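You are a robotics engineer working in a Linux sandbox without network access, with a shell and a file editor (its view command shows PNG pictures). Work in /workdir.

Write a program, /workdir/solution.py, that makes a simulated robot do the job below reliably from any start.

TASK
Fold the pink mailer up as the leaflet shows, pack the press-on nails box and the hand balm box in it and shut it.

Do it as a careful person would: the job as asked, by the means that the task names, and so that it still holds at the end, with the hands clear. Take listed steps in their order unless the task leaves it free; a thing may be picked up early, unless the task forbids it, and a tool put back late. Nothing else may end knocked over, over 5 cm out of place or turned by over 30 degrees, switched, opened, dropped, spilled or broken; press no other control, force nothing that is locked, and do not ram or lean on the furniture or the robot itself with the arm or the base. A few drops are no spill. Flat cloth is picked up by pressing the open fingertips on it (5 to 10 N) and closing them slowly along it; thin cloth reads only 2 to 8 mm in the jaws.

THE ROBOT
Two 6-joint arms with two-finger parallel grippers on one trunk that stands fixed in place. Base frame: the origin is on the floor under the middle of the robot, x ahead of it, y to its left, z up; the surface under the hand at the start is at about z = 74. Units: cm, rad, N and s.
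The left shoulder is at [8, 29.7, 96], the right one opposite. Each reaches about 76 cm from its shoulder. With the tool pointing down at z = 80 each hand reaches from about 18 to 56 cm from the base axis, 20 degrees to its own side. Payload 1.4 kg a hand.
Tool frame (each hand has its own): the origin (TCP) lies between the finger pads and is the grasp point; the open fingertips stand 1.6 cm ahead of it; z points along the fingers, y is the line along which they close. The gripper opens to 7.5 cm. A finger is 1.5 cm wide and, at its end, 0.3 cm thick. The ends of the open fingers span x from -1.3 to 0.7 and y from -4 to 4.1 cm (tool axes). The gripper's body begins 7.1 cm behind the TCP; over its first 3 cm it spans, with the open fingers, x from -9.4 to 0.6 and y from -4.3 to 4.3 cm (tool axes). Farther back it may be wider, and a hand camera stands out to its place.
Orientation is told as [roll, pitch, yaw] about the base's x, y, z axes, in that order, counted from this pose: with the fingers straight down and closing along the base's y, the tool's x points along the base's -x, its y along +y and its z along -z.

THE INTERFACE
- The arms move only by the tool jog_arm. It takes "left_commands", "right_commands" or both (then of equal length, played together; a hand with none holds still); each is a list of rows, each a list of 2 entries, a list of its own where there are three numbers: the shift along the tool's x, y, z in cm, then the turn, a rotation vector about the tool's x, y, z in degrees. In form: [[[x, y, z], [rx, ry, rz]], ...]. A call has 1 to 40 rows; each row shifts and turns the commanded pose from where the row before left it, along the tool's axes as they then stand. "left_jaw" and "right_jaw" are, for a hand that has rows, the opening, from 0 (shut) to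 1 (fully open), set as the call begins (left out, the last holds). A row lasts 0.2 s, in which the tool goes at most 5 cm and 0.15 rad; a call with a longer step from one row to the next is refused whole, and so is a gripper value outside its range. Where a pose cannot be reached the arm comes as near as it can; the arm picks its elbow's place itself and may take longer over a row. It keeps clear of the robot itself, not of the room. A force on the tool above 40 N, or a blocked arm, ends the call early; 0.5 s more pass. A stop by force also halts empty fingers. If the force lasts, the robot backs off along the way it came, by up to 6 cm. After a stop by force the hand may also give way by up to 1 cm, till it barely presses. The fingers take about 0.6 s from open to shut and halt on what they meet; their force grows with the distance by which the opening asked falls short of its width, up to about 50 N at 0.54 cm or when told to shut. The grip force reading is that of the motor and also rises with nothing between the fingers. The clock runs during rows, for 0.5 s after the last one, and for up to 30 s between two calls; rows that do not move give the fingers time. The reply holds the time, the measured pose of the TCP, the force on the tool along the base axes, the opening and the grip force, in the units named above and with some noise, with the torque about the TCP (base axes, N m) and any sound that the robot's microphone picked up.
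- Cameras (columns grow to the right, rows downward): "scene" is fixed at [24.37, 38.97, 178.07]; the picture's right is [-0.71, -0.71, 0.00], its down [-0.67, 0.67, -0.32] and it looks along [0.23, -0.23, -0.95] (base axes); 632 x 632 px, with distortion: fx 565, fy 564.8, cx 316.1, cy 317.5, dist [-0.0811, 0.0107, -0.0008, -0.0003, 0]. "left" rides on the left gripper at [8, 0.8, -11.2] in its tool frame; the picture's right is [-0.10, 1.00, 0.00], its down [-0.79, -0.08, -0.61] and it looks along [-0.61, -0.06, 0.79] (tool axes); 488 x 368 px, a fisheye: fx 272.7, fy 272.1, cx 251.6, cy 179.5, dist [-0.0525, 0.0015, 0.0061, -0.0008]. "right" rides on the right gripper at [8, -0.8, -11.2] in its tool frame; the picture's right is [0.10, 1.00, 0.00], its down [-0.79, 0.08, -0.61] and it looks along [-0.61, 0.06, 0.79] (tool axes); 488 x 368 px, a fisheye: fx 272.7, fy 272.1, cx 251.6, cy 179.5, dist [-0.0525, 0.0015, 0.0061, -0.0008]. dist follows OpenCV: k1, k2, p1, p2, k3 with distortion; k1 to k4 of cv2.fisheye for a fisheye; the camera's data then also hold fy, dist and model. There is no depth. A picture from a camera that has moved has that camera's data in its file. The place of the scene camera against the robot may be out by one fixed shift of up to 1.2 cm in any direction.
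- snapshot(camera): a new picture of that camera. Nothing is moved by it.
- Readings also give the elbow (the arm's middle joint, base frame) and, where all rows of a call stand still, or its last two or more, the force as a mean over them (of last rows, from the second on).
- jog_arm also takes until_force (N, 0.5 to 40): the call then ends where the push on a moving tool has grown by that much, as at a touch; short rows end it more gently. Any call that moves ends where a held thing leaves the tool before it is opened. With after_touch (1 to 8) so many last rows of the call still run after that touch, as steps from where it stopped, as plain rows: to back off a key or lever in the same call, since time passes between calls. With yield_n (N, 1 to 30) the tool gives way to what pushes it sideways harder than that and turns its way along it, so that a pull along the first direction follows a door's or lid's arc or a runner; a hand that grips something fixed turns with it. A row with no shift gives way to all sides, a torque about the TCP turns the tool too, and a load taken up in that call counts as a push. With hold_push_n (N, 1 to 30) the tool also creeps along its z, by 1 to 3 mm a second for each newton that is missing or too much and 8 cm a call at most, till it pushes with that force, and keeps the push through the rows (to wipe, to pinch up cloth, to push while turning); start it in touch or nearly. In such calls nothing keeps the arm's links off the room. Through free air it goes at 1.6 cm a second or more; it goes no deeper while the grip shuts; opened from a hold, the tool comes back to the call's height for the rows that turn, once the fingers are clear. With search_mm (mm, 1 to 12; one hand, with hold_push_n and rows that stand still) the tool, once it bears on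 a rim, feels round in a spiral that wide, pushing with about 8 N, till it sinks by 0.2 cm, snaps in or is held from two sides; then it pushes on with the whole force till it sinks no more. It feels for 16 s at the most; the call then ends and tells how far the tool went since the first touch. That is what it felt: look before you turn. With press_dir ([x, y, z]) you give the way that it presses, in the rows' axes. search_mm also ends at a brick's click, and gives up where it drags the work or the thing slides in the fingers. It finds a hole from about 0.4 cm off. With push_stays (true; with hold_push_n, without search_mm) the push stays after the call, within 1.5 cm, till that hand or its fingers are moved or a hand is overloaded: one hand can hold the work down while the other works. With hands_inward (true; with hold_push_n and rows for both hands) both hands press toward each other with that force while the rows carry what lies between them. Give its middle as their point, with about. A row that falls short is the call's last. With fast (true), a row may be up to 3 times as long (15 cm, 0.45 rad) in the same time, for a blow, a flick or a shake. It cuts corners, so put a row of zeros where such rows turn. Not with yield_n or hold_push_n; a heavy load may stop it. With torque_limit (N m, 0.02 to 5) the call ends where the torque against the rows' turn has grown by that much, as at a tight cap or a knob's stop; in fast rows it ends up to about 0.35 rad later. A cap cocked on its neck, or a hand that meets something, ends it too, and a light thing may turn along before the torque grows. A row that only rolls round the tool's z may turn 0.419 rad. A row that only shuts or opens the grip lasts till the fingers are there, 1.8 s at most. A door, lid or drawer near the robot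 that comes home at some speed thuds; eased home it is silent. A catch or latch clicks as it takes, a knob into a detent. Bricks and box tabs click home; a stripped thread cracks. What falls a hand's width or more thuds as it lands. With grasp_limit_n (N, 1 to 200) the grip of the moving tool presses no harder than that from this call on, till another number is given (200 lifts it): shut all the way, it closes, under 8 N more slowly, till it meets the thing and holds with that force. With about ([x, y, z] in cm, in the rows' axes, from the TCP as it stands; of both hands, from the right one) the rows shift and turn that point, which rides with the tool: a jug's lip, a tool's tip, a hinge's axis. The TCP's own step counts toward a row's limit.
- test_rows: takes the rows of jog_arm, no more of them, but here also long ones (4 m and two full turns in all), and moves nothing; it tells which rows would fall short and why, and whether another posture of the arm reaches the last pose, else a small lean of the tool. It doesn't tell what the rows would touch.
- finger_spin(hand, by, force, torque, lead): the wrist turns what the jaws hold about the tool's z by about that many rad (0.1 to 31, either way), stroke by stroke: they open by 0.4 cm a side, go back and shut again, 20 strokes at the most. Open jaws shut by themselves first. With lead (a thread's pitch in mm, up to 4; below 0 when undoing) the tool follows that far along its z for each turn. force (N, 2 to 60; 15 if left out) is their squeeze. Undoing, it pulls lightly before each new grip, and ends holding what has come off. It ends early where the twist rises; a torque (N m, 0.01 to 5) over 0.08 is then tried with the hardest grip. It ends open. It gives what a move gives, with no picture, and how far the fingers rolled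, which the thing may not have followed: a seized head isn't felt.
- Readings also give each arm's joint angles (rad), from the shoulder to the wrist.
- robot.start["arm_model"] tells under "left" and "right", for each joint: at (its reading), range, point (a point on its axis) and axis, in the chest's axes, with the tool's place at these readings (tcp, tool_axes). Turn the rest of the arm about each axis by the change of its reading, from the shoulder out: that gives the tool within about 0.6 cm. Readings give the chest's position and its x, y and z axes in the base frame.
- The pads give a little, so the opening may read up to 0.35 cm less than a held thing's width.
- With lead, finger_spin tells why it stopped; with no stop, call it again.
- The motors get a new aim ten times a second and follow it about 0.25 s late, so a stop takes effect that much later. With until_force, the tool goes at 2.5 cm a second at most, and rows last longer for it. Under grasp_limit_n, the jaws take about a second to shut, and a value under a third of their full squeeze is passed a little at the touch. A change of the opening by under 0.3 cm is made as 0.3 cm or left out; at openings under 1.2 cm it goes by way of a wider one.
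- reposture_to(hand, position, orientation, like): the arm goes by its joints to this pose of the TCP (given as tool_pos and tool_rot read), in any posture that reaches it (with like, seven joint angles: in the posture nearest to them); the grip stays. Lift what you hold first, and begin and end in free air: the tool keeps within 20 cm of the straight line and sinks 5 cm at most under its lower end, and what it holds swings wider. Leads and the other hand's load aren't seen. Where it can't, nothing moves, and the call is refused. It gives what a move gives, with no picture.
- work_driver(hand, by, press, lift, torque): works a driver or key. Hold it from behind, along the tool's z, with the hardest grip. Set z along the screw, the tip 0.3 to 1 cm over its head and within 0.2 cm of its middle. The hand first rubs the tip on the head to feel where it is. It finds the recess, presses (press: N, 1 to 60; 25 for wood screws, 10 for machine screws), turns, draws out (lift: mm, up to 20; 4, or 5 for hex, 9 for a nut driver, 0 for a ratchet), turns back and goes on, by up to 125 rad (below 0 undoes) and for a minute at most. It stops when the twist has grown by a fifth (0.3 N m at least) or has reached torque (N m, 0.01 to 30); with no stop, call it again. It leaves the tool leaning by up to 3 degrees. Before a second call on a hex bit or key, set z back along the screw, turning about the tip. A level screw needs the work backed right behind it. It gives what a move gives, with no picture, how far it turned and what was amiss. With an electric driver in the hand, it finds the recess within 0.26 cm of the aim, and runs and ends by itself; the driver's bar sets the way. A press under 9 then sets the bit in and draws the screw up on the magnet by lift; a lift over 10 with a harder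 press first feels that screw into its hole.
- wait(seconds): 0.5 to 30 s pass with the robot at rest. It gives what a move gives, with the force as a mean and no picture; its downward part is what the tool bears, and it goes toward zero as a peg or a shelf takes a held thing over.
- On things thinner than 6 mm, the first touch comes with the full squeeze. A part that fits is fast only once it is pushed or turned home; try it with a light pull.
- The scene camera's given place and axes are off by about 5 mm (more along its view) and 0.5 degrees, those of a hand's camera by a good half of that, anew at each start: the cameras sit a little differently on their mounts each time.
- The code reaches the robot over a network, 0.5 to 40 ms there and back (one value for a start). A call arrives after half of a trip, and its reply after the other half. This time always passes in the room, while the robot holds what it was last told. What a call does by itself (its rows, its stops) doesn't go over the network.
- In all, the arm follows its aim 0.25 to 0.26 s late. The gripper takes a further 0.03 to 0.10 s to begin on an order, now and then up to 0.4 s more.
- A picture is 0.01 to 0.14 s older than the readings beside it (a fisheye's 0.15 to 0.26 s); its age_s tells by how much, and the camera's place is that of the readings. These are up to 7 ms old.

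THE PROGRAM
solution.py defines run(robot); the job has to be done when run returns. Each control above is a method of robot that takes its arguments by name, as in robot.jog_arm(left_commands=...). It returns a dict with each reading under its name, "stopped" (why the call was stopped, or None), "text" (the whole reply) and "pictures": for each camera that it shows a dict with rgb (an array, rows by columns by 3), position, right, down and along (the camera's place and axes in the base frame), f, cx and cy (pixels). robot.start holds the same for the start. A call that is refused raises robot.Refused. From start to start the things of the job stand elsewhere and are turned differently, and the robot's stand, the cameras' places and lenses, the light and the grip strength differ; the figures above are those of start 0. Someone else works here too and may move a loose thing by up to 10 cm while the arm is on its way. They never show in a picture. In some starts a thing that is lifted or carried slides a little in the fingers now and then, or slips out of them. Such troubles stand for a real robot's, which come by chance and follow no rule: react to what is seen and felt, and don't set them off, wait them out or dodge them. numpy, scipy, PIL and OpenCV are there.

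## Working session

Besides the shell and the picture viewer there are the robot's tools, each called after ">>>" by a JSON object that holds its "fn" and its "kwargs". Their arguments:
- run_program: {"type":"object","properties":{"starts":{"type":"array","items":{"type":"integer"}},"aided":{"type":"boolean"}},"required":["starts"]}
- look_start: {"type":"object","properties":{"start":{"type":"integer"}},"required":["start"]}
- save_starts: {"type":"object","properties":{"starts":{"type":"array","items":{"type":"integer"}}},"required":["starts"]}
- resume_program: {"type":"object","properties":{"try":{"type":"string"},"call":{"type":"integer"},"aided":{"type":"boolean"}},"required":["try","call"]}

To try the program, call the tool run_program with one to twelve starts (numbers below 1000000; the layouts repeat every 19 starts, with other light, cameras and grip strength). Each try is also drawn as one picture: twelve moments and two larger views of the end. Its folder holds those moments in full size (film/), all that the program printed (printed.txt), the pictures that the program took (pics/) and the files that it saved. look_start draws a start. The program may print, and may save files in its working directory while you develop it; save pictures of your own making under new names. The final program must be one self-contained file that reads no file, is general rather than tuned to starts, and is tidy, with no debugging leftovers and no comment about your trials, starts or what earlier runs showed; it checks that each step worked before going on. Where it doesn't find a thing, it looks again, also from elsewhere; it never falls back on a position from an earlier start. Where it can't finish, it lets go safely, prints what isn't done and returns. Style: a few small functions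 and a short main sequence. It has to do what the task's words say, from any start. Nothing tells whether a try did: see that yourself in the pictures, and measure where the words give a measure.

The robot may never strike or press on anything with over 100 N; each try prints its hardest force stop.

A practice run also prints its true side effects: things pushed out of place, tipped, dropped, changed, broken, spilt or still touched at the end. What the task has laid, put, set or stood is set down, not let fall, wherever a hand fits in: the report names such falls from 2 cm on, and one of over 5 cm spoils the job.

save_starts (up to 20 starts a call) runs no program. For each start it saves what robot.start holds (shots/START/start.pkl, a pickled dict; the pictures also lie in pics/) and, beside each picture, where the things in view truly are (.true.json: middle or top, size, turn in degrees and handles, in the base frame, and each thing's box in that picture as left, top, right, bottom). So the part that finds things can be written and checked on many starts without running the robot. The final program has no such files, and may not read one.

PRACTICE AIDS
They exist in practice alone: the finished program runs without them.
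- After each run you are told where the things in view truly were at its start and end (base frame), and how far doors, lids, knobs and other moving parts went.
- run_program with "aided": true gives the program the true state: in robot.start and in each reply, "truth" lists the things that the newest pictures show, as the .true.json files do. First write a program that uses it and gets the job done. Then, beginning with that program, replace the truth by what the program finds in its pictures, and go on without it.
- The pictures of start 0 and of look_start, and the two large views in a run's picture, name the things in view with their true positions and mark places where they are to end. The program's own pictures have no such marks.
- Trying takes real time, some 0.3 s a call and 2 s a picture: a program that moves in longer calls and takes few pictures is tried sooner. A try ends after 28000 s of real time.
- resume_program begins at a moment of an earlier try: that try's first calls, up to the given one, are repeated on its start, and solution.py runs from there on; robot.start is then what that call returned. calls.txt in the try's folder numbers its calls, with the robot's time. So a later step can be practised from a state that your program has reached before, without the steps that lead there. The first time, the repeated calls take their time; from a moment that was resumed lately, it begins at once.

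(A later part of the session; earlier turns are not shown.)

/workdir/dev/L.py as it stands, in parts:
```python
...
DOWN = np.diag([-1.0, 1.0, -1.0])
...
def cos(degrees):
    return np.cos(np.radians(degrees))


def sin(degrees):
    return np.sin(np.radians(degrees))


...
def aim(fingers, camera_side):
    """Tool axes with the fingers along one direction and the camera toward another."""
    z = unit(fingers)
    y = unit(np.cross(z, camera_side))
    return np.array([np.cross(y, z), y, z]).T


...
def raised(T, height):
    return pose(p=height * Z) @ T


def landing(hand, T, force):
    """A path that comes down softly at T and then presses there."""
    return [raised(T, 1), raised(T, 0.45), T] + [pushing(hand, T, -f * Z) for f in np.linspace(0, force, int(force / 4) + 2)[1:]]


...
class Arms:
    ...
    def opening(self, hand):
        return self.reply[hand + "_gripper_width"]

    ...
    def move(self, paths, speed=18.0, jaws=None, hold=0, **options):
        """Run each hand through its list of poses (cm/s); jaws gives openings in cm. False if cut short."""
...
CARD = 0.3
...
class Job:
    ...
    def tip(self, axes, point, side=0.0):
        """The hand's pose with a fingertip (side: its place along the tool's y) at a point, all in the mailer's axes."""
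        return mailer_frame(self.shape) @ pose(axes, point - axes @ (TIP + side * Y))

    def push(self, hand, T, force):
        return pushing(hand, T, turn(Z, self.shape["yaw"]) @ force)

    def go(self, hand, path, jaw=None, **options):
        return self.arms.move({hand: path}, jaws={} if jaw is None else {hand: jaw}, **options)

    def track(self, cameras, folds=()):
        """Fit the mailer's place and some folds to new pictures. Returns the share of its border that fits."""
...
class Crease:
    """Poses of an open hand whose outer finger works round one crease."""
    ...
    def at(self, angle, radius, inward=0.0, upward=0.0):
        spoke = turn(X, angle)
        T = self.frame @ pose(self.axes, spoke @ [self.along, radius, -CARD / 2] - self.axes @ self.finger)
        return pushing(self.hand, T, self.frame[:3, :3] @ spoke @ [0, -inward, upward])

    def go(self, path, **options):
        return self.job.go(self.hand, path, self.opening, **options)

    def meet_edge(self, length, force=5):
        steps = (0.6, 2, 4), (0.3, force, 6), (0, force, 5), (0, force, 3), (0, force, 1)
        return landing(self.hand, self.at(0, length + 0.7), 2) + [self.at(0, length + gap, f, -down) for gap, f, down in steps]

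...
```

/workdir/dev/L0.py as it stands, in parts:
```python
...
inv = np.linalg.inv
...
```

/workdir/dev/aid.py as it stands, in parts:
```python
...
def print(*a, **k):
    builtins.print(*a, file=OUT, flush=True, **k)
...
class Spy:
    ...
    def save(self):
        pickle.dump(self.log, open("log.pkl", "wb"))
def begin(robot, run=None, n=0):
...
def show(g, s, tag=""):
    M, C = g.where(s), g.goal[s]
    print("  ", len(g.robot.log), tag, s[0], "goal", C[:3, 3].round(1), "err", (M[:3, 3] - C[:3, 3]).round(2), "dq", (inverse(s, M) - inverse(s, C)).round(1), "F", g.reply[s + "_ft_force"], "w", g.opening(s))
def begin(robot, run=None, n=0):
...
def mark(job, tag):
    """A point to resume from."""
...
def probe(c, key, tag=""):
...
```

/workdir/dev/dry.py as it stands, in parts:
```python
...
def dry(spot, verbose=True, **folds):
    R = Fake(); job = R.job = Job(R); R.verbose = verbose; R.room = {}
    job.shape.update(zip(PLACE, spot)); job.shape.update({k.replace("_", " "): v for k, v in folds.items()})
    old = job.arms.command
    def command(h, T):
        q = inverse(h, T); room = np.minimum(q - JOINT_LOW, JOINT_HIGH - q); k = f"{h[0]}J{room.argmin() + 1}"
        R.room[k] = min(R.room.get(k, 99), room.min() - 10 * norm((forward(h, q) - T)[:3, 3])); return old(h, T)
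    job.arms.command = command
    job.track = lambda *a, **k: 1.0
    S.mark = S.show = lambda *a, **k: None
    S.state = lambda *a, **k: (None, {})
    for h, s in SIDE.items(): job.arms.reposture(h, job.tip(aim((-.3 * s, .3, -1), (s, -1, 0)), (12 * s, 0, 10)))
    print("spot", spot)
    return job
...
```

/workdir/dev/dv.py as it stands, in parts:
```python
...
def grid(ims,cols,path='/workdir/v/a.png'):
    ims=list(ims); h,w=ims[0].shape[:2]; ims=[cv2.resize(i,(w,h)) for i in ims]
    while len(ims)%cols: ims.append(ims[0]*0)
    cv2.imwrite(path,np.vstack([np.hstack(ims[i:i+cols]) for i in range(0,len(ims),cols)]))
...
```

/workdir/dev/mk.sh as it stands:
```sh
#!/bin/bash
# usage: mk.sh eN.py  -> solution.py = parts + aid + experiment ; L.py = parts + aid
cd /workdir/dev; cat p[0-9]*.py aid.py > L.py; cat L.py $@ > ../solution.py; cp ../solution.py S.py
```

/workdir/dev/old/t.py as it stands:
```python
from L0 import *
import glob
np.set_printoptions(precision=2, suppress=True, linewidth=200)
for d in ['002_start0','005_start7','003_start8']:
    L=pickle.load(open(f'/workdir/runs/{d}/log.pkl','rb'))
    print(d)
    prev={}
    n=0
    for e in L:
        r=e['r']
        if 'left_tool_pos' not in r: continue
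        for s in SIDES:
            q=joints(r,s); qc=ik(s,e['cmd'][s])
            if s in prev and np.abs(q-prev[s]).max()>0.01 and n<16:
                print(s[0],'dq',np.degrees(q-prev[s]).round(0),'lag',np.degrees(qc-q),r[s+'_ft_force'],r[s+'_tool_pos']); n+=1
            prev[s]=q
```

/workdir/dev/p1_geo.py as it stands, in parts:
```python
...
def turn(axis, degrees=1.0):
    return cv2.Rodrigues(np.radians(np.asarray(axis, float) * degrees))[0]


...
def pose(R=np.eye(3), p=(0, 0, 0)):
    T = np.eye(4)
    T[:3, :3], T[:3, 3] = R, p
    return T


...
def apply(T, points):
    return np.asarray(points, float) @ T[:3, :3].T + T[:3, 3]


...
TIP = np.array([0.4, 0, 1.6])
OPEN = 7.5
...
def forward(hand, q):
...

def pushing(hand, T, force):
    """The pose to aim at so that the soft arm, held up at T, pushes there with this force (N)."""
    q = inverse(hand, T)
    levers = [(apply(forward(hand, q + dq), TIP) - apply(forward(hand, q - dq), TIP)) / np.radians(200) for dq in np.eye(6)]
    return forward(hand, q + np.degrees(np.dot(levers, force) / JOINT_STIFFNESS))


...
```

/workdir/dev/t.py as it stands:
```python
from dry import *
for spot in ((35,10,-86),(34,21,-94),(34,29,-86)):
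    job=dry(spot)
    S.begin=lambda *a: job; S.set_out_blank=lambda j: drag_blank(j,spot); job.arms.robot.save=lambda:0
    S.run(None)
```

>>> {"fn": "resume_program", "kwargs": {"try": "023_start8", "call": 21, "aided": true}}

```text
start 8: the program ran to its end; ended at 71 s after 68 calls; force stops 0; side effects: order box is still touched; order box back is still touched; picture: runs/024_start8/film.png
truly, at the start (base frame, cm): pink mailer middle [26.1, 8.5, 74.1], turned -93.0 degrees; press-on nails box middle [46.8, -28.3, 75.6], turned -105.0 degrees; pink mailer inside top [26.5, 8.5, 74.3], turned -93.0 degrees; hand balm box middle [55.8, -30.7, 75.6], turned -105.0 degrees; guest towel middle [23.6, -49.0, 76.1], its own corners [[19.2, -44.2, 74.3], [25.2, -50.5, 74.6], [31.5, -59.0, 74.6], [28.8, -38.4, 74.5]], 35% lying open; pink mailer back wall middle [34.7, 8.0, 74.1], turned to -0.0 degrees (shut 90.0, open 0.0); pink mailer front wall middle [17.6, 8.9, 74.1], turned to 0.0 degrees (shut 90.0, open 0.0); pink mailer left outer wall middle [26.8, 20.7, 74.1], turned to -0.0 degrees (shut 90.0, open 0.0); pink mailer right outer wall middle [25.5, -3.7, 74.1], turned to -0.0 degrees (shut 90.0, open 0.0); pink mailer left back ear middle [35.1, 19.5, 74.1], turned to 0.0 degrees (shut 90.0, open 0.0); pink mailer left front ear middle [18.3, 20.4, 74.1], turned to -0.0 degrees (shut 90.0, open 0.0); pink mailer right back ear middle [33.9, -3.4, 74.1], turned to 0.0 degrees (shut 90.0, open 0.0); pink mailer right front ear middle [17.1, -2.5, 74.1], turned to -0.0 degrees (shut 90.0, open 0.0); pink mailer left wall top middle [26.9, 24.0, 74.1], turned to 0.0 degrees (shut 90.0, open 0.0); pink mailer right wall top middle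 [25.3, -7.0, 74.1], turned to 0.0 degrees (shut 90.0, open 0.0); pink mailer lid middle [43.1, 7.6, 74.1], turned to -0.0 degrees (shut 90.0, open 0.0)
truly, at the end (base frame, cm): pink mailer middle [36.7, 10.6, 74.1], turned -84.0 degrees; press-on nails box middle [46.8, -28.3, 75.6], turned -105.0 degrees; pink mailer inside top [37.1, 10.6, 74.3], turned -84.0 degrees; hand balm box middle [55.8, -30.7, 75.6], turned -105.0 degrees; pink mailer front wall middle [28.2, 9.6, 74.2], turned to 1.1 degrees (shut 90.0, open 0.0); pink mailer left back ear middle [43.8, 22.9, 74.2], turned to 0.1 degrees (shut 90.0, open 0.0); pink mailer left outer wall middle [35.3, 22.7, 74.2], turned to 0.0 degrees (shut 90.0, open 0.0); pink mailer back wall middle [45.2, 11.5, 74.1], turned to -0.0 degrees (shut 90.0, open 0.0); pink mailer right front ear middle [29.6, -1.8, 74.2], turned to 0.0 degrees (shut 90.0, open 0.0); pink mailer left wall top middle [35.0, 26.0, 74.2], turned to 0.0 degrees (shut 90.0, open 0.0); pink mailer left lid wing middle [52.5, 22.8, 74.2], turned to 0.1 degrees (shut 90.0, open 0.0); pink mailer left inner wall middle [34.6, 29.1, 74.2], turned to 0.0 degrees (shut 90.0, open 0.0); pink mailer lid middle [53.5, 12.5, 74.2], turned to 0.0 degrees (shut 90.0, open 0.0); pink mailer left front ear middle [27.0, 21.0, 74.2], turned to 0.0 degrees (shut 90.0, open 0.0); pink mailer right outer wall middle [38.1, -1.6, 74.2], turned to 0.0 degrees (shut 90.0, open 0.0); pink mailer right wall top middle [38.5, -4.8, 74.2], turned to -0.1 degrees (shut 90.0, open 0.0)
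truly, parts that move: pink mailer back wall turns from 90 (shut) to 0 (open) degrees: -0 at the start, -0 to -0 on the way, -0 at the end; pink mailer front wall turns from 90 (shut) to 0 (open) degrees: 0 at the start, 0 to 4.2 on the way, 1.1 at the end; pink mailer left outer wall turns from 90 (shut) to 0 (open) degrees: -0 at the start, -0 to -0 on the way, 0 at the end; pink mailer right outer wall turns from 90 (shut) to 0 (open) degrees: -0 at the start, -0 to -0 on the way, 0 at the end; pink mailer left back ear turns from 90 (shut) to 0 (open) degrees: 0 at the start, 0 to 0.1 on the way, 0.1 at the end; pink mailer left front ear turns from 90 (shut) to 0 (open) degrees: -0 at the start, -0 to -0 on the way, 0 at the end; pink mailer right back ear turns from 90 (shut) to 0 (open) degrees: 0 at the start, 0 to 0 on the way, 0 at the end; pink mailer right front ear turns from 90 (shut) to 0 (open) degrees: -0 at the start, -0 to -0 on the way, 0 at the end
```

```bash
cd /workdir && cat runs/024*/out.txt | cut -d'|' -f1 | cut -c1-170
```

```text
28 8 5
   24 land tip [-2.67  6.65  0.2 ] F [ 1.9 -0.9 -7.6] [0.0]
   26 in tip [-2.8   5.53  0.31] F [ 0.4 -4.4 -1.3] [0.0]
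   28 0 -1 tip [-2.78  5.48  0.36] F [ 0.8 -4.7  0.1] [0.1]
   30 0 1 tip [-2.76  5.44  0.4 ] F [ 1.  -4.8  1.7] [0.3]
   32 3 1 tip [-2.77  5.44  0.45] F [-0.3 -4.2  3.8] [0.5]
   34 6 1 tip [-2.77  5.44  0.48] F [-1.3 -3.8  5.7] [0.5]
   36 12 1 tip [-2.83  5.36  0.85] F [-1.8 -3.5  6.5] [4.2]
   38 20 1 tip [-2.56  2.84  2.59] F [-0.9 -0.6  3.6] [0.6]
5 0 5
   42 land tip [-2.3   6.45  0.4 ] F [-0.  -0.3 -7.1] [-0.0]
   44 in tip [-1.66  2.59  0.75] F [-0.1 -0.7 -0.9] [-0.0]
   46 0 -1 tip [-1.74  2.35  0.86] F [ 0.  -0.3  0.7] [-0.0]
28 20 5
!! call 49 None [('right hand out of reach, approached as far as the arm can', "row 1 (row 1: the arm would meet the robot's body; short by 1.4 cm and 0.017 rad)")]
   50 land tip [-2.5   6.87  1.84] F [0. 0. 0.] [-0.0]
!! call 51 None [('right hand out of reach, approached as far as the arm can', "row 1 (row 1: the arm would meet the robot's body; short by 4.1 cm and 0.07 rad)")]
   52 in tip [-2.5   6.86  1.85] F [0. 0. 0.] [-0.0]
   54 0 -1 tip [-2.49  3.18  0.8 ] F [ 0.5 -1.3 -1.5] [-0.0]
28 -10 5
   58 land tip [-2.57  6.3   0.71] F [ 2.1  0.1 -6.2] [-0.0]
   60 in tip [-1.72  2.    1.09] F [ 0.6 -0.6 -1.5] [-0.0]
   62 0 -1 tip [-1.39  1.56  1.13] F [-0.2  0.   0.9] [-0.0]
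28 8 9
   66 land tip [-2.65  6.44  0.19] F [ 1.4 -0.6 -6.9] [-0.0]
   68 in tip [-3.03  4.86  0.31] F [ 0.5 -7.9 -1.2] [0.0]
   70 0 -1 tip [-3.04  4.76  0.37] F [ 0.6 -7.8  0.6] [0.0]
   72 0 1 tip [-3.12  4.55  0.43] F [ 1.1 -7.4  2.2] [0.1]
28 8 2.5
   76 land tip [-2.56  6.37  0.22] F [ 1.5 -0.  -6.4] [0.5]
   78 in tip [-2.7   4.94  0.43] F [-0.2 -0.9 -0.2] [0.1]
   80 0 -1 tip [-2.68  4.89  0.42] F [-0.  -1.   1.6] [0.1]
   82 0 1 tip [-2.66  4.86  0.46] F [ 0.2 -1.1  3.2] [0.4]
   84 3 1 tip [-2.65  4.85  0.55] F [-0.4 -1.   4.2] [1.0]
   86 6 1 tip [-2.64  4.85  0.58] F [-1.6 -0.5  6.5] [1.0]
   88 12 1 tip [-2.33  4.21  1.38] F [-2.1  0.6  6.7] [1.1]
```

```bash
cd /workdir/dev
cat > e8.py <<'E'

def run(robot):
    job = begin(robot, "021_start8", 19); g = job.arms
    try:
        L = 5.75
        T = job.tip(aim((-sin(35), 0, -cos(35)), X), (6, 5, CARD))
        c = Crease(job, "left", "front", -3, -X, 3, 12, 5)
        g.move({"right": [raised(T, 4)], "left": [raised(c.at(0, 6.7), 4)]}, jaws={"left": 5})
        job.go("right", landing("right", T, 21) + [job.push("right", T, (0, -4, -21))]); mark(job, "pinned"); show(g, "right")
        for back, f in ((12, 5), (20, 5), (27, 5), (12, 9), (20, 9), (27, 9)):
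            print(back, f)
            c = Crease(job, "left", "front", -3, -X, 3, back, 5)
            c.go([raised(c.at(0, L + 1), 2)])
            c.go(c.meet_edge(L, f)[:4]); probe(c, "F", "land")
            c.go(c.meet_edge(L, f)[4:-1]); probe(c, "F", "in")
            c.go(c.meet_edge(L, f)[-1:] + [c.at(a, L, f, 1) for a in (0, 6, 14)]); probe(c, "F", "14")
            c.go([c.at(a, L, f, 1) for a in (22, 31, 40)]); A = probe(c, "F", "40")
            c.go([c.at(45, L + 1.5)])
            if A > 8:
                probe(c, "F", "rel")
                c.go([c.at(60, L + 1.5), c.at(20, 4.8), c.at(8, 4.6), c.at(3, 4.6, 0, -6)], hold=10); c.go([c.at(45, L + 1.5)])
            job.track(("left", "right")); mark(job, "")
    finally:
        g.robot.save()
E
sed -i 's/S.mark = S.show = lambda \*a, \*\*k: None/S.mark = S.show = S.probe = lambda *a, **k: 0/' dry.py
./mk.sh e8.py; python3 t.py 2>&1 | awk '/spot/{n=0} n++<5'
```

```text
spot (35, 10, -86)
  t=5 #7 run:6 n=7 hands=0.1 
  t=7 #17 run:7 n=10 table=-1.3 hands=2.1 
12 5
  t=8 #18 run:11 n=1 hands=1.0 
spot (34, 21, -94)
  t=5 #7 run:6 n=7 plate=1.1 hands=0.1 
  t=7 #17 run:7 n=10 table=-3.0 
12 5
  t=8 #18 run:11 n=1 plate=0.9 
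spot (34, 29, -86)
  t=5 #7 run:6 n=7 hands=0.2 rJ3=-22.3 
  t=7 #17 run:7 n=10 table=-5.8 rJ3=-19.4 
12 5
  t=8 #18 run:11 n=1 plate=1.9 
```

>>> {"fn": "resume_program", "kwargs": {"try": "021_start8", "call": 19, "aided": true}}

```text
start 8: the program ran to its end; ended at 72 s after 74 calls; force stops 0; side effects: order box is still touched; order box back is still touched; picture: runs/025_start8/film.png
truly, at the start (base frame, cm): pink mailer middle [26.1, 8.5, 74.1], turned -93.0 degrees; press-on nails box middle [46.8, -28.3, 75.6], turned -105.0 degrees; pink mailer inside top [26.5, 8.5, 74.3], turned -93.0 degrees; hand balm box middle [55.8, -30.7, 75.6], turned -105.0 degrees; guest towel middle [23.6, -49.0, 76.1], its own corners [[19.2, -44.2, 74.3], [25.2, -50.5, 74.6], [31.5, -59.0, 74.6], [28.8, -38.4, 74.5]], 35% lying open; pink mailer back wall middle [34.7, 8.0, 74.1], turned to -0.0 degrees (shut 90.0, open 0.0); pink mailer front wall middle [17.6, 8.9, 74.1], turned to 0.0 degrees (shut 90.0, open 0.0); pink mailer left outer wall middle [26.8, 20.7, 74.1], turned to -0.0 degrees (shut 90.0, open 0.0); pink mailer right outer wall middle [25.5, -3.7, 74.1], turned to -0.0 degrees (shut 90.0, open 0.0); pink mailer left back ear middle [35.1, 19.5, 74.1], turned to 0.0 degrees (shut 90.0, open 0.0); pink mailer left front ear middle [18.3, 20.4, 74.1], turned to -0.0 degrees (shut 90.0, open 0.0); pink mailer right back ear middle [33.9, -3.4, 74.1], turned to 0.0 degrees (shut 90.0, open 0.0); pink mailer right front ear middle [17.1, -2.5, 74.1], turned to -0.0 degrees (shut 90.0, open 0.0); pink mailer left wall top middle [26.9, 24.0, 74.1], turned to 0.0 degrees (shut 90.0, open 0.0); pink mailer right wall top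 middle [25.3, -7.0, 74.1], turned to 0.0 degrees (shut 90.0, open 0.0); pink mailer lid middle [43.1, 7.6, 74.1], turned to -0.0 degrees (shut 90.0, open 0.0)
truly, at the end (base frame, cm): pink mailer middle [36.0, 10.5, 74.1], turned -86.0 degrees; press-on nails box middle [46.8, -28.3, 75.6], turned -105.0 degrees; pink mailer inside top [36.4, 10.6, 74.3], turned -86.0 degrees; hand balm box middle [55.8, -30.7, 75.6], turned -105.0 degrees; pink mailer right back ear middle [45.2, -0.4, 74.2], turned to 0.0 degrees (shut 90.0, open 0.0); pink mailer right outer wall middle [36.8, -1.7, 74.2], turned to 0.0 degrees (shut 90.0, open 0.0); pink mailer back wall middle [44.5, 11.1, 74.1], turned to -0.0 degrees (shut 90.0, open 0.0); pink mailer front wall middle [27.5, 9.9, 74.2], turned to 0.2 degrees (shut 90.0, open 0.0); pink mailer right wall top middle [37.0, -4.9, 74.2], turned to -0.1 degrees (shut 90.0, open 0.0); pink mailer right front ear middle [28.4, -1.5, 74.2], turned to 0.0 degrees (shut 90.0, open 0.0); pink mailer right lid wing middle [53.7, 1.4, 74.2], turned to 0.0 degrees (shut 90.0, open 0.0); pink mailer right inner wall middle [37.3, -8.1, 74.2], turned to 0.1 degrees (shut 90.0, open 0.0); pink mailer lid middle [52.9, 11.7, 74.1], turned to 0.0 degrees (shut 90.0, open 0.0); pink mailer left front ear middle [26.8, 21.4, 74.2], turned to 0.0 degrees (shut 90.0, open 0.0); pink mailer left back ear middle [43.6, 22.6, 74.2], turned to 0.1 degrees (shut 90.0, open 0.0); pink mailer left outer wall middle [35.2, 22.7, 74.2], turned to 0.0 degrees (shut 90.0, open 0.0)
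truly, parts that move: pink mailer back wall turns from 90 (shut) to 0 (open) degrees: -0 at the start, -0 to -0 on the way, -0 at the end; pink mailer front wall turns from 90 (shut) to 0 (open) degrees: 0 at the start, 0 to 8 on the way, 0.2 at the end; pink mailer left outer wall turns from 90 (shut) to 0 (open) degrees: -0 at the start, -0 to -0 on the way, 0 at the end; pink mailer right outer wall turns from 90 (shut) to 0 (open) degrees: -0 at the start, -0 to -0 on the way, 0 at the end; pink mailer left back ear turns from 90 (shut) to 0 (open) degrees: 0 at the start, 0 to 0.1 on the way, 0.1 at the end; pink mailer left front ear turns from 90 (shut) to 0 (open) degrees: -0 at the start, -0 to -0 on the way, 0 at the end; pink mailer right back ear turns from 90 (shut) to 0 (open) degrees: 0 at the start, 0 to 0 on the way, 0 at the end; pink mailer right front ear turns from 90 (shut) to 0 (open) degrees: -0 at the start, -0 to -0 on the way, 0 at the end
```

```bash
cd /workdir && cat runs/025*/out.txt | cut -c1-170
```

```text
@@ 21 t=31.1 pinned | est x=34.9 y=10.8 yaw=-86.1 | true ([36.0, 10.5, 74.2], -86.0, 0) 
   21  r goal [31.2 -3.3 68.3] err [8.2  7.7  6.81] dq [ -0.4  -6.8  -4.8 -11.6  -3.1  -0.7] F [6.2, 1.3, 20.1] w 7.47
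12 5
   24 land tip [-2.93  6.51  0.18] F [ 0.1 -0.7 -7.4] [0.0]
   26 in tip [-2.97  5.54  0.26] F [-0.5 -5.  -2.5] [0.0]
   28 14 tip [-2.96  5.43  1.17] F [-0.3 -4.   5.6] [8.0]
!! call 29 None [('left hand out of reach, approached as far as the arm can', 'row 2 (row 2: the arm would meet the other arm; short by 0.7 cm and 0.017 rad)')]
   30 40 tip [-3.8   3.23  2.39] F [0. 0. 0.] [-0.0]
@@ 33 t=37.5  | est x=34.1 y=8.2 yaw=-85.6 | true ([36.0, 10.5, 74.1], -86.0, 0) 
20 5
   36 land tip [-3.5   5.71  0.33] F [ 0.2  0.5 -5. ] [-0.0]
   38 in tip [-3.57  4.63  0.5 ] F [-0.1 -2.6 -0.1] [0.1]
   40 14 tip [-4.6   2.59  2.85] F [0.6 1.  0.6] [0.7]
   42 40 tip [-4.18  1.87  4.7 ] F [ 0.5  1.3 -1.8] [0.7]
@@ 45 t=44.5  | est x=34.0 y=8.6 yaw=-85.3 | true ([36.0, 10.5, 74.1], -86.0, 0) F=1
27 5
   48 land tip [-3.51  5.63  0.34] F [ 0.1  1.2 -2.6] [0.7]
   50 in tip [-3.6   4.63  0.48] F [ 0.1 -1.9 -0.6] [0.3]
   52 14 tip [-4.27  3.03  2.87] F [0.6 1.8 3.2] [0.7]
   54 40 tip [-3.95  2.19  4.75] F [0.4 1.9 0.3] [0.7]
@@ 57 t=51.3  | est x=34.1 y=9.2 yaw=-85.8 | true ([36.0, 10.5, 74.1], -86.0, 0) F=1
12 9
   60 land tip [-3.47  5.67  0.27] F [ 0.2  0.4 -6.8] [0.7]
!! call 61 None [('left hand out of reach, approached as far as the arm can', 'row 4 (row 4: the arm would meet the other arm; short by 0.6 cm and 0.017 rad)')]
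   62 in tip [-3.51  4.57  0.32] F [0. 0. 0.] [0.0]
!! call 63 None [('left hand out of reach, approached as far as the arm can', 'row 1 (row 1: the arm would meet the other arm; short by 2.7 cm and 0.087 rad)')]
   64 14 tip [-3.49  4.57  0.32] F [0. 0. 0.] [0.0]
!! call 65 None [('left hand out of reach, approached as far as the arm can', 'row 1 (row 1: the arm would meet the other arm; short by 3.1 cm and 0.087 rad)')]
   66 40 tip [-3.49  4.57  0.32] F [0. 0. 0.] [0.0]
!! call 67 None [('left hand out of reach, approached as far as the arm can', 'row 1 (row 1: the arm would meet the other arm; short by 3.1 cm and 0.017 rad)')]
@@ 69 t=57.5  | est x=35.4 y=10.0 yaw=-91.2 | true ([36.0, 10.5, 74.1], -86.0, 0) 
20 9
   72 land tip [-3.71  3.22  0.51] F [-0.3  8.1  1.2] [-0.0]
!! call 73 None [('left hand out of reach, approached as far as the arm can', 'row 4 (row 4: the arm would meet the other arm; short by 1.2 cm and 0.035 rad)')]
   74 in tip [-5.29 -1.34  1.67] F [0. 0. 0.] [-0.0]
   76 14 tip [-4.84  0.78  3.05] F [0.3 3.2 2.8] [-0.0]
   78 40 tip [-4.17  1.2   4.28] F [ 0.2  1.3 -0.1] [-0.0]
@@ 81 t=64.7  | est x=33.7 y=9.7 yaw=-85.1 | true ([36.0, 10.5, 74.1], -86.0, 0) 
27 9
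   84 land tip [-2.91  6.01  0.29] F [-0.4  0.6 -1.9] [-0.0]
   86 in tip [-3.11  4.3   0.47] F [-0.5 -3.9  2.5] [0.0]
   88 14 tip [-3.35  2.8   2.13] F [-0.2  1.2  7.3] [0.2]
   90 40 tip [-3.56  1.73  4.17] F [0.3 3.2 4.2] [0.2]
@@ 93 t=71.7  | est x=33.9 y=8.7 yaw=-85.5 | true ([36.0, 10.5, 74.1], -86.0, 0) 
```

```bash
cd /workdir/dev && ls ../runs/025_start8/film | head -20; python3 - <<'E'
from dv import *
f=sorted(glob.glob('/workdir/runs/025_start8/film/*'))
ims=[cv2.imread(x) for x in f]
print([i.shape for i in ims][:3])
grid([cv2.resize(ims[k][120:440,120:440],None,fx=1.6,fy=1.6) for k in (4,9)],2)
E
python3 t.py 2>&1 | head -30 | tail -25
```

```text
00_25s.png
01_25s.png
02_31s.png
03_37s.png
04_43s.png
05_48s.png
06_48s.png
07_54s.png
08_60s.png
09_66s.png
10_71s.png
11_72s.png
[(400, 640, 3), (400, 640, 3), (400, 640, 3)]
  t=9 #22 run:12 n=4 hands=0.2 
  t=11 #26 run:13 n=4 hands=0.2 
  t=12 #30 run:14 n=4 hands=0.3 
  t=13 #33 run:15 n=3 hands=0.8 
20 5
  t=15 #36 run:11 n=2 plate=1.9 hands=1.6 
  t=16 #40 run:12 n=4 hands=0.4 
  t=17 #44 run:13 n=4 hands=0.1 
  t=19 #48 run:14 n=4 hands=0.5 
  t=20 #51 run:15 n=3 hands=1.2 
27 5
  t=21 #53 run:11 n=1 plate=0.7 hands=2.1 lJ1=4.7 
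  t=22 #57 run:12 n=4 plate=0.9 hands=1.0 
  t=24 #61 run:13 n=4 plate=1.4 hands=0.4 
  t=25 #65 run:14 n=4 hands=0.7 
  t=26 #68 run:15 n=3 hands=1.6 
12 9
  t=28 #71 run:11 n=2 hands=0.9 
  t=29 #75 run:12 n=4 hands=0.3 
  t=31 #80 run:13 n=5 hands=0.1 
  t=32 #84 run:14 n=4 hands=0.1 
  t=33 #87 run:15 n=3 hands=0.2 
  t=34 #89 run:16 n=2 hands=2.2 
20 9
  t=35 #91 run:11 n=2 plate=1.9 hands=1.6 
```

View /workdir/v/a.png

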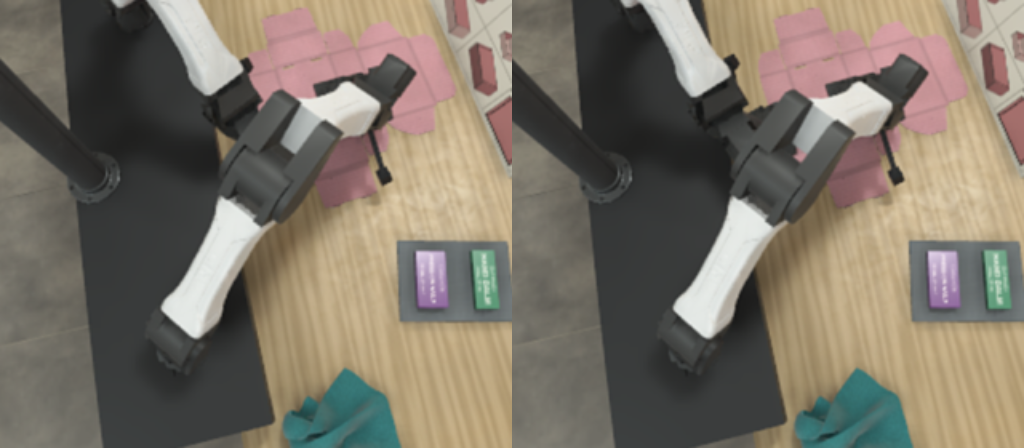

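```bash
cd /workdir/dev
python3 - <<'E'
s=open('p1_geo.py').read()
s=s.replace("def pushing(hand, T, force):","def pushing(hand, T, force, tip=TIP):").replace("q + dq), TIP) - apply(forward(hand, q - dq), TIP))","q + dq), tip) - apply(forward(hand, q - dq), tip))")
open('p1_geo.py','w').write(s)
E
cat > e8.py <<'E'

def pinch_lift(job, hand, panel, along, camera, L, key, N, limit, lean=10, top=40):
    g = job.arms
    c = Crease(job, hand, panel, along, camera, lean, 3.5, OPEN)
    T = c.at(0, L + 0.5)
    c.go([raised(T, 6), raised(T, 2)], grasp_limit_n=200)
    c.go(landing(hand, T, N)); probe(c, key, f"land {panel} {N} {limit}")
    w = 6.7
    job.go(hand, [], 0 if limit else w, hold=2, **({"grasp_limit_n": limit} if limit else {})); w = max(g.opening(hand), 6)
    c = Crease(job, hand, panel, along, camera, lean, 3.5, w); probe(c, key, f"w {g.opening(hand)}")
    inner = c.finger * [1, -1, 1]
    pivot = pose(c.frame[:3, :3], apply(T, inner))
    rolled = lambda a: pivot @ pose(turn(X, a)) @ inv(pivot) @ T
    for angles in ((4, 9, 15), np.linspace(21, top, 4)):
        w -= 0.3
        job.go(hand, [pushing(hand, rolled(a), -N * Z, inner) for a in angles], None if limit else w); probe(c, key, f"{angles[-1]} w {g.opening(hand)}")
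    job.go(hand, [rolled(top), raised(rolled(top), 3)], OPEN); probe(c, key, "rel")
    job.go(hand, [raised(T, 8)])


def run(robot):
    job = begin(robot, "021_start8", 19); g = job.arms
    try:
        job.go("right", [job.tip(aim((-.3, .3, -1), (1, -1, 0)), (26, 0, 10))])
        for args in (("front", -3, -X, 5.75, "F", 16, 7), ("left back ear", 2.3, -Y, 5.17, "LB", 12, 0), ("left rim", 0, -Y, 6.25, "Lt Li", 12, 5), ("left front ear", -2.3, -Y, 5.17, "LF", 8, 3), ("left wing", 6.8, -Y, 4.8, "Lw", 12, 8)):
            pinch_lift(job, "left", *args, top=35)
            print(job.track(("left", "scene"), [args[0]])); mark(job, "")
    finally:
        g.robot.save()
E
./mk.sh e8.py; python3 t.py 2>&1 | grep -v '^1.0'
```

```text
spot (35, 10, -86)
  t=37 #114 run:5>pinch_lift:4 n=6 plate=1.2 
  t=39 #120 run:5>pinch_lift:5 n=6 plate=-0.6 
  t=40 #123 run:5>pinch_lift:7 n=3 plate=-0.6 
  t=41 #126 run:5>pinch_lift:14 n=3 plate=0.0 
  t=42 #130 run:5>pinch_lift:14 n=4 plate=0.2 
  t=43 #132 run:5>pinch_lift:15 n=2 plate=1.0 
  t=54 #167 run:5>pinch_lift:15 n=3 lJ3=-0.1 
spot (34, 21, -94)
  t=9 #21 run:5>pinch_lift:5 n=8 plate=0.6 
  t=37 #114 run:5>pinch_lift:4 n=6 plate=1.5 
  t=39 #120 run:5>pinch_lift:5 n=6 plate=-0.1 
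  t=40 #123 run:5>pinch_lift:7 n=3 plate=-0.1 
  t=41 #126 run:5>pinch_lift:14 n=3 plate=0.3 
  t=42 #130 run:5>pinch_lift:14 n=4 plate=0.2 
  t=43 #132 run:5>pinch_lift:15 n=2 plate=0.9 
spot (34, 29, -86)
  t=9 #21 run:5>pinch_lift:5 n=8 plate=1.2 
  t=37 #114 run:5>pinch_lift:4 n=6 plate=1.2 
  t=39 #120 run:5>pinch_lift:5 n=6 plate=-0.8 
  t=40 #123 run:5>pinch_lift:7 n=3 plate=-0.8 
  t=41 #126 run:5>pinch_lift:14 n=3 plate=-0.2 
  t=42 #130 run:5>pinch_lift:14 n=4 plate=-0.3 
  t=43 #132 run:5>pinch_lift:15 n=2 plate=0.6 
```

```bash
cd /workdir/dev && python3 - <<'E'
s=open('e8.py').read()
s=s.replace('("left front ear", -2.3, -Y, 5.17, "LF", 8, 3), ("left wing", 6.8, -Y, 4.8, "Lw", 12, 8))','("left wing", 6.8, -Y, 4.8, "Lw", 12, 8, 15), ("right back ear", -2.3, -Y, 5.17, "RB", 8, 3))')
s=s.replace('pinch_lift(job, "left", *args, top=35)','h = "right" if "right" in args[0] else "left"\n            pinch_lift(job, h, *args, top=35)').replace('("left", "scene")','(h, "scene")')
open('e8.py','w').write(s)
E
./mk.sh e8.py; python3 t.py 2>&1 | grep -v '^1.0' | head -5
```

```text
spot (35, 10, -86)
  t=53 #166 run:6>pinch_lift:14 n=4 rJ3=-10.5 
  t=54 #169 run:6>pinch_lift:15 n=3 rJ3=-52.6 
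  t=56 #174 run:6>pinch_lift:16 n=5 rJ3=-33.5 
spot (34, 21, -94)
```

>>> {"fn": "resume_program", "kwargs": {"try": "021_start8", "call": 19, "aided": true}}

```text
start 8: the program ran to its end; ended at 105 s after 71 calls; force stops 0; side effects: none; picture: runs/026_start8/film.png
truly, at the start (base frame, cm): pink mailer middle [26.1, 8.5, 74.1], turned -93.0 degrees; press-on nails box middle [46.8, -28.3, 75.6], turned -105.0 degrees; pink mailer inside top [26.5, 8.5, 74.3], turned -93.0 degrees; hand balm box middle [55.8, -30.7, 75.6], turned -105.0 degrees; guest towel middle [23.6, -49.0, 76.1], its own corners [[19.2, -44.2, 74.3], [25.2, -50.5, 74.6], [31.5, -59.0, 74.6], [28.8, -38.4, 74.5]], 35% lying open; pink mailer back wall middle [34.7, 8.0, 74.1], turned to -0.0 degrees (shut 90.0, open 0.0); pink mailer front wall middle [17.6, 8.9, 74.1], turned to 0.0 degrees (shut 90.0, open 0.0); pink mailer left outer wall middle [26.8, 20.7, 74.1], turned to -0.0 degrees (shut 90.0, open 0.0); pink mailer right outer wall middle [25.5, -3.7, 74.1], turned to -0.0 degrees (shut 90.0, open 0.0); pink mailer left back ear middle [35.1, 19.5, 74.1], turned to 0.0 degrees (shut 90.0, open 0.0); pink mailer left front ear middle [18.3, 20.4, 74.1], turned to -0.0 degrees (shut 90.0, open 0.0); pink mailer right back ear middle [33.9, -3.4, 74.1], turned to 0.0 degrees (shut 90.0, open 0.0); pink mailer right front ear middle [17.1, -2.5, 74.1], turned to -0.0 degrees (shut 90.0, open 0.0); pink mailer left wall top middle [26.9, 24.0, 74.1], turned to 0.0 degrees (shut 90.0, open 0.0); pink mailer right wall top middle [25.3, -7.0, 74.1], turned to 0.0 degrees (shut 90.0, open 0.0); pink mailer lid middle [43.1, 7.6, 74.1], turned to -0.0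 degrees (shut 90.0, open 0.0)
truly, at the end (base frame, cm): pink mailer middle [35.3, 10.6, 74.2], turned -87.0 degrees; press-on nails box middle [46.8, -28.3, 75.6], turned -105.0 degrees; pink mailer inside top [35.7, 10.6, 74.3], turned -87.0 degrees; hand balm box middle [55.8, -30.7, 75.6], turned -105.0 degrees; pink mailer left lid wing middle [51.8, 21.8, 74.3], turned to 4.8 degrees (shut 90.0, open 0.0); pink mailer right back ear middle [44.4, -0.4, 74.2], turned to -0.0 degrees (shut 90.0, open 0.0); pink mailer right outer wall middle [36.0, -1.7, 74.2], turned to 0.0 degrees (shut 90.0, open 0.0); pink mailer right wall top middle [36.2, -4.9, 74.2], turned to -0.1 degrees (shut 90.0, open 0.0); pink mailer left back ear middle [43.1, 22.5, 74.2], turned to 0.1 degrees (shut 90.0, open 0.0); pink mailer lid middle [52.3, 11.5, 74.2], turned to -0.0 degrees (shut 90.0, open 0.0); pink mailer right lid wing middle [52.9, 1.2, 74.2], turned to 0.0 degrees (shut 90.0, open 0.0); pink mailer right inner wall middle [36.4, -8.1, 74.2], turned to 0.1 degrees (shut 90.0, open 0.0); pink mailer tuck flap middle [60.3, 11.9, 74.2], turned to 0.1 degrees (shut 90.0, open 0.0); pink mailer back wall middle [43.9, 11.0, 74.2], turned to 0.0 degrees (shut 90.0, open 0.0); pink mailer right front ear middle [27.6, -1.4, 74.6], turned to 0.0 degrees (shut 90.0, open 0.0); pink mailer left outer wall middle [34.7, 22.8, 74.2], turned to 0.0 degrees (shut 90.0, open 0.0)
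truly, parts that move: pink mailer back wall turns from 90 (shut) to 0 (open) degrees: -0 at the start, -0 to -0 on the way, 0 at the end; pink mailer front wall turns from 90 (shut) to 0 (open) degrees: 0 at the start, 0 to 34.7 on the way, 10 at the end; pink mailer left outer wall turns from 90 (shut) to 0 (open) degrees: -0 at the start, -0 to -0 on the way, 0 at the end; pink mailer right outer wall turns from 90 (shut) to 0 (open) degrees: -0 at the start, -0 to 0.1 on the way, 0 at the end; pink mailer left back ear turns from 90 (shut) to 0 (open) degrees: 0 at the start, 0 to 0.1 on the way, 0.1 at the end; pink mailer left front ear turns from 90 (shut) to 0 (open) degrees: -0 at the start, -0 to -0 on the way, 0 at the end; pink mailer right back ear turns from 90 (shut) to 0 (open) degrees: 0 at the start, 0 to 0 on the way, -0 at the end; pink mailer right front ear turns from 90 (shut) to 0 (open) degrees: -0 at the start, -0 to -0 on the way, 0 at the end
```

```bash
cd /workdir && cat runs/026*/out.txt | cut -c1-190
```

```text
   23 land front 16 7 tip [-2.9   6.52  0.02] F [ -0.2   3.  -18.6] [0.0]
   25 w 5.47 tip [-2.78  6.34  0.01] F [ -0.2   2.1 -18.5] [0.1]
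   27 15 w 5.45 tip [-2.69  6.12  1.51] F [-0.8  1.5 -7.1] [14.8]
   29 35.0 w 5.45 tip [-2.6   5.13  3.34] F [-1.1 -0.7 -9. ] [34.7]
   31 rel tip [-3.53  4.58  6.78] F [ 0.5 -1.7  2. ] [10.0]
0.7602739726027398
@@ 34 t=44.0  | est front=13.0 x=34.8 y=10.6 yaw=-85.7 | true ([36.0, 10.5, 74.2], -86.0, 0) F=10
   37 land left back ear 12 0 tip [ 2.11  5.83 -0.16] F [  0.1   2.3 -12.8] [0.1]
   39 w 6.65 tip [ 2.1   5.74 -0.17] F [ -0.1   1.5 -12.9] [0.1]
   41 15 w 6.35 tip [2.12 5.45 1.47] F [ 0.3  1.  -3.4] [0.1]
   43 35.0 w 6.0 tip [2.12 4.32 3.55] F [ 0.2 -0.2 -5.6] [0.1]
   45 rel tip [2.51 4.47 7.09] F [-0.6 -1.1  0.4] [0.1]
0.8447368421052631
@@ 48 t=56.4  | est front=13.0 left back ear=0.5 x=34.9 y=10.8 yaw=-86.0 | true ([36.0, 10.6, 74.2], -86.0, 0) 
   51 land left rim 12 5 tip [-0.19  6.92 -0.05] F [  0.3   2.6 -14.2] [0.0, 0.0]
   53 w 5.55 tip [-0.23  6.6  -0.09] F [  0.    1.3 -13.5] [-0.1, 0.2]
   55 15 w 5.2 tip [-0.16  6.42  1.49] F [ 0.1 -0.3 -2.1] [1.9, 12.8]
   57 35.0 w 5.2 tip [-0.14  5.47  3.34] F [ 0.1 -2.3 -4.1] [4.3, 30.0]
   59 rel tip [0.4  5.46 6.84] F [-0.9 -2.5  1.9] [-0.2, 7.6]
0.7240506329113924
@@ 62 t=71.7  | est front=13.0 left rim=11.5 left back ear=0.5 x=34.8 y=10.6 yaw=-86.0 | true ([36.0, 10.5, 74.2], -86.0, 0) F=10 Li=8
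   65 land left wing 12 8 tip [ 6.59  5.42 -0.2 ] F [ -0.2   1.6 -12.5] [0.1]
   67 w 5.08 tip [ 6.53  5.25 -0.25] F [ -0.2   1.  -11.2] [0.1]
   69 15 w 5.03 tip [6.57 5.07 1.24] F [-0.3  0.5 -3.8] [15.6]
   71 35.0 w 2.83 tip [6.49 3.63 2.47] F [-0.3 -0.1 -5.5] [4.4]
   73 rel tip [6.8  3.92 6.33] F [-0.4 -0.9  0.1] [4.7]
0.7327327327327328
@@ 76 t=87.6  | est front=13.0 left rim=11.5 left back ear=0.5 left wing=20.7 x=34.8 y=10.7 yaw=-86.4 | true ([35.9, 10.5, 74.2], -86.0, 0) Lw=5
   79 land right back ear 8 3 tip [-2.27  5.7  -0.19] F [ 0.1  1.3 -8.9] [0.0]
   81 w 5.45 tip [-2.11  5.18 -0.21] F [ 0.2  0.7 -9.3] [0.0]
   83 15 w 3.48 tip [-2.17  4.69  1.11] F [-0.5  1.4 -5.2] [0.0]
   85 35.0 w 0.0 tip [-0.85  4.83  1.87] F [ 2.8  2.5 -1.9] [-0.0]
!! call 86 None [('right hand out of reach, approached as far as the arm can', 'row 3 (row 3: joint 4 at its end (1 is at the shoulder); short by 1.0 cm and 0.0 rad)')]
   87 rel tip [0.02 6.41 4.57] F [0. 0. 0.] [-0.0]
0.9544159544159544
@@ 90 t=105.3  | est front=13.0 left rim=11.5 left back ear=0.5 left wing=20.7 right back ear=-2.1 x=34.2 y=10.9 yaw=-86.8 | true ([35.3, 10.6, 74.2], -87.0, 0) Lw=5
```

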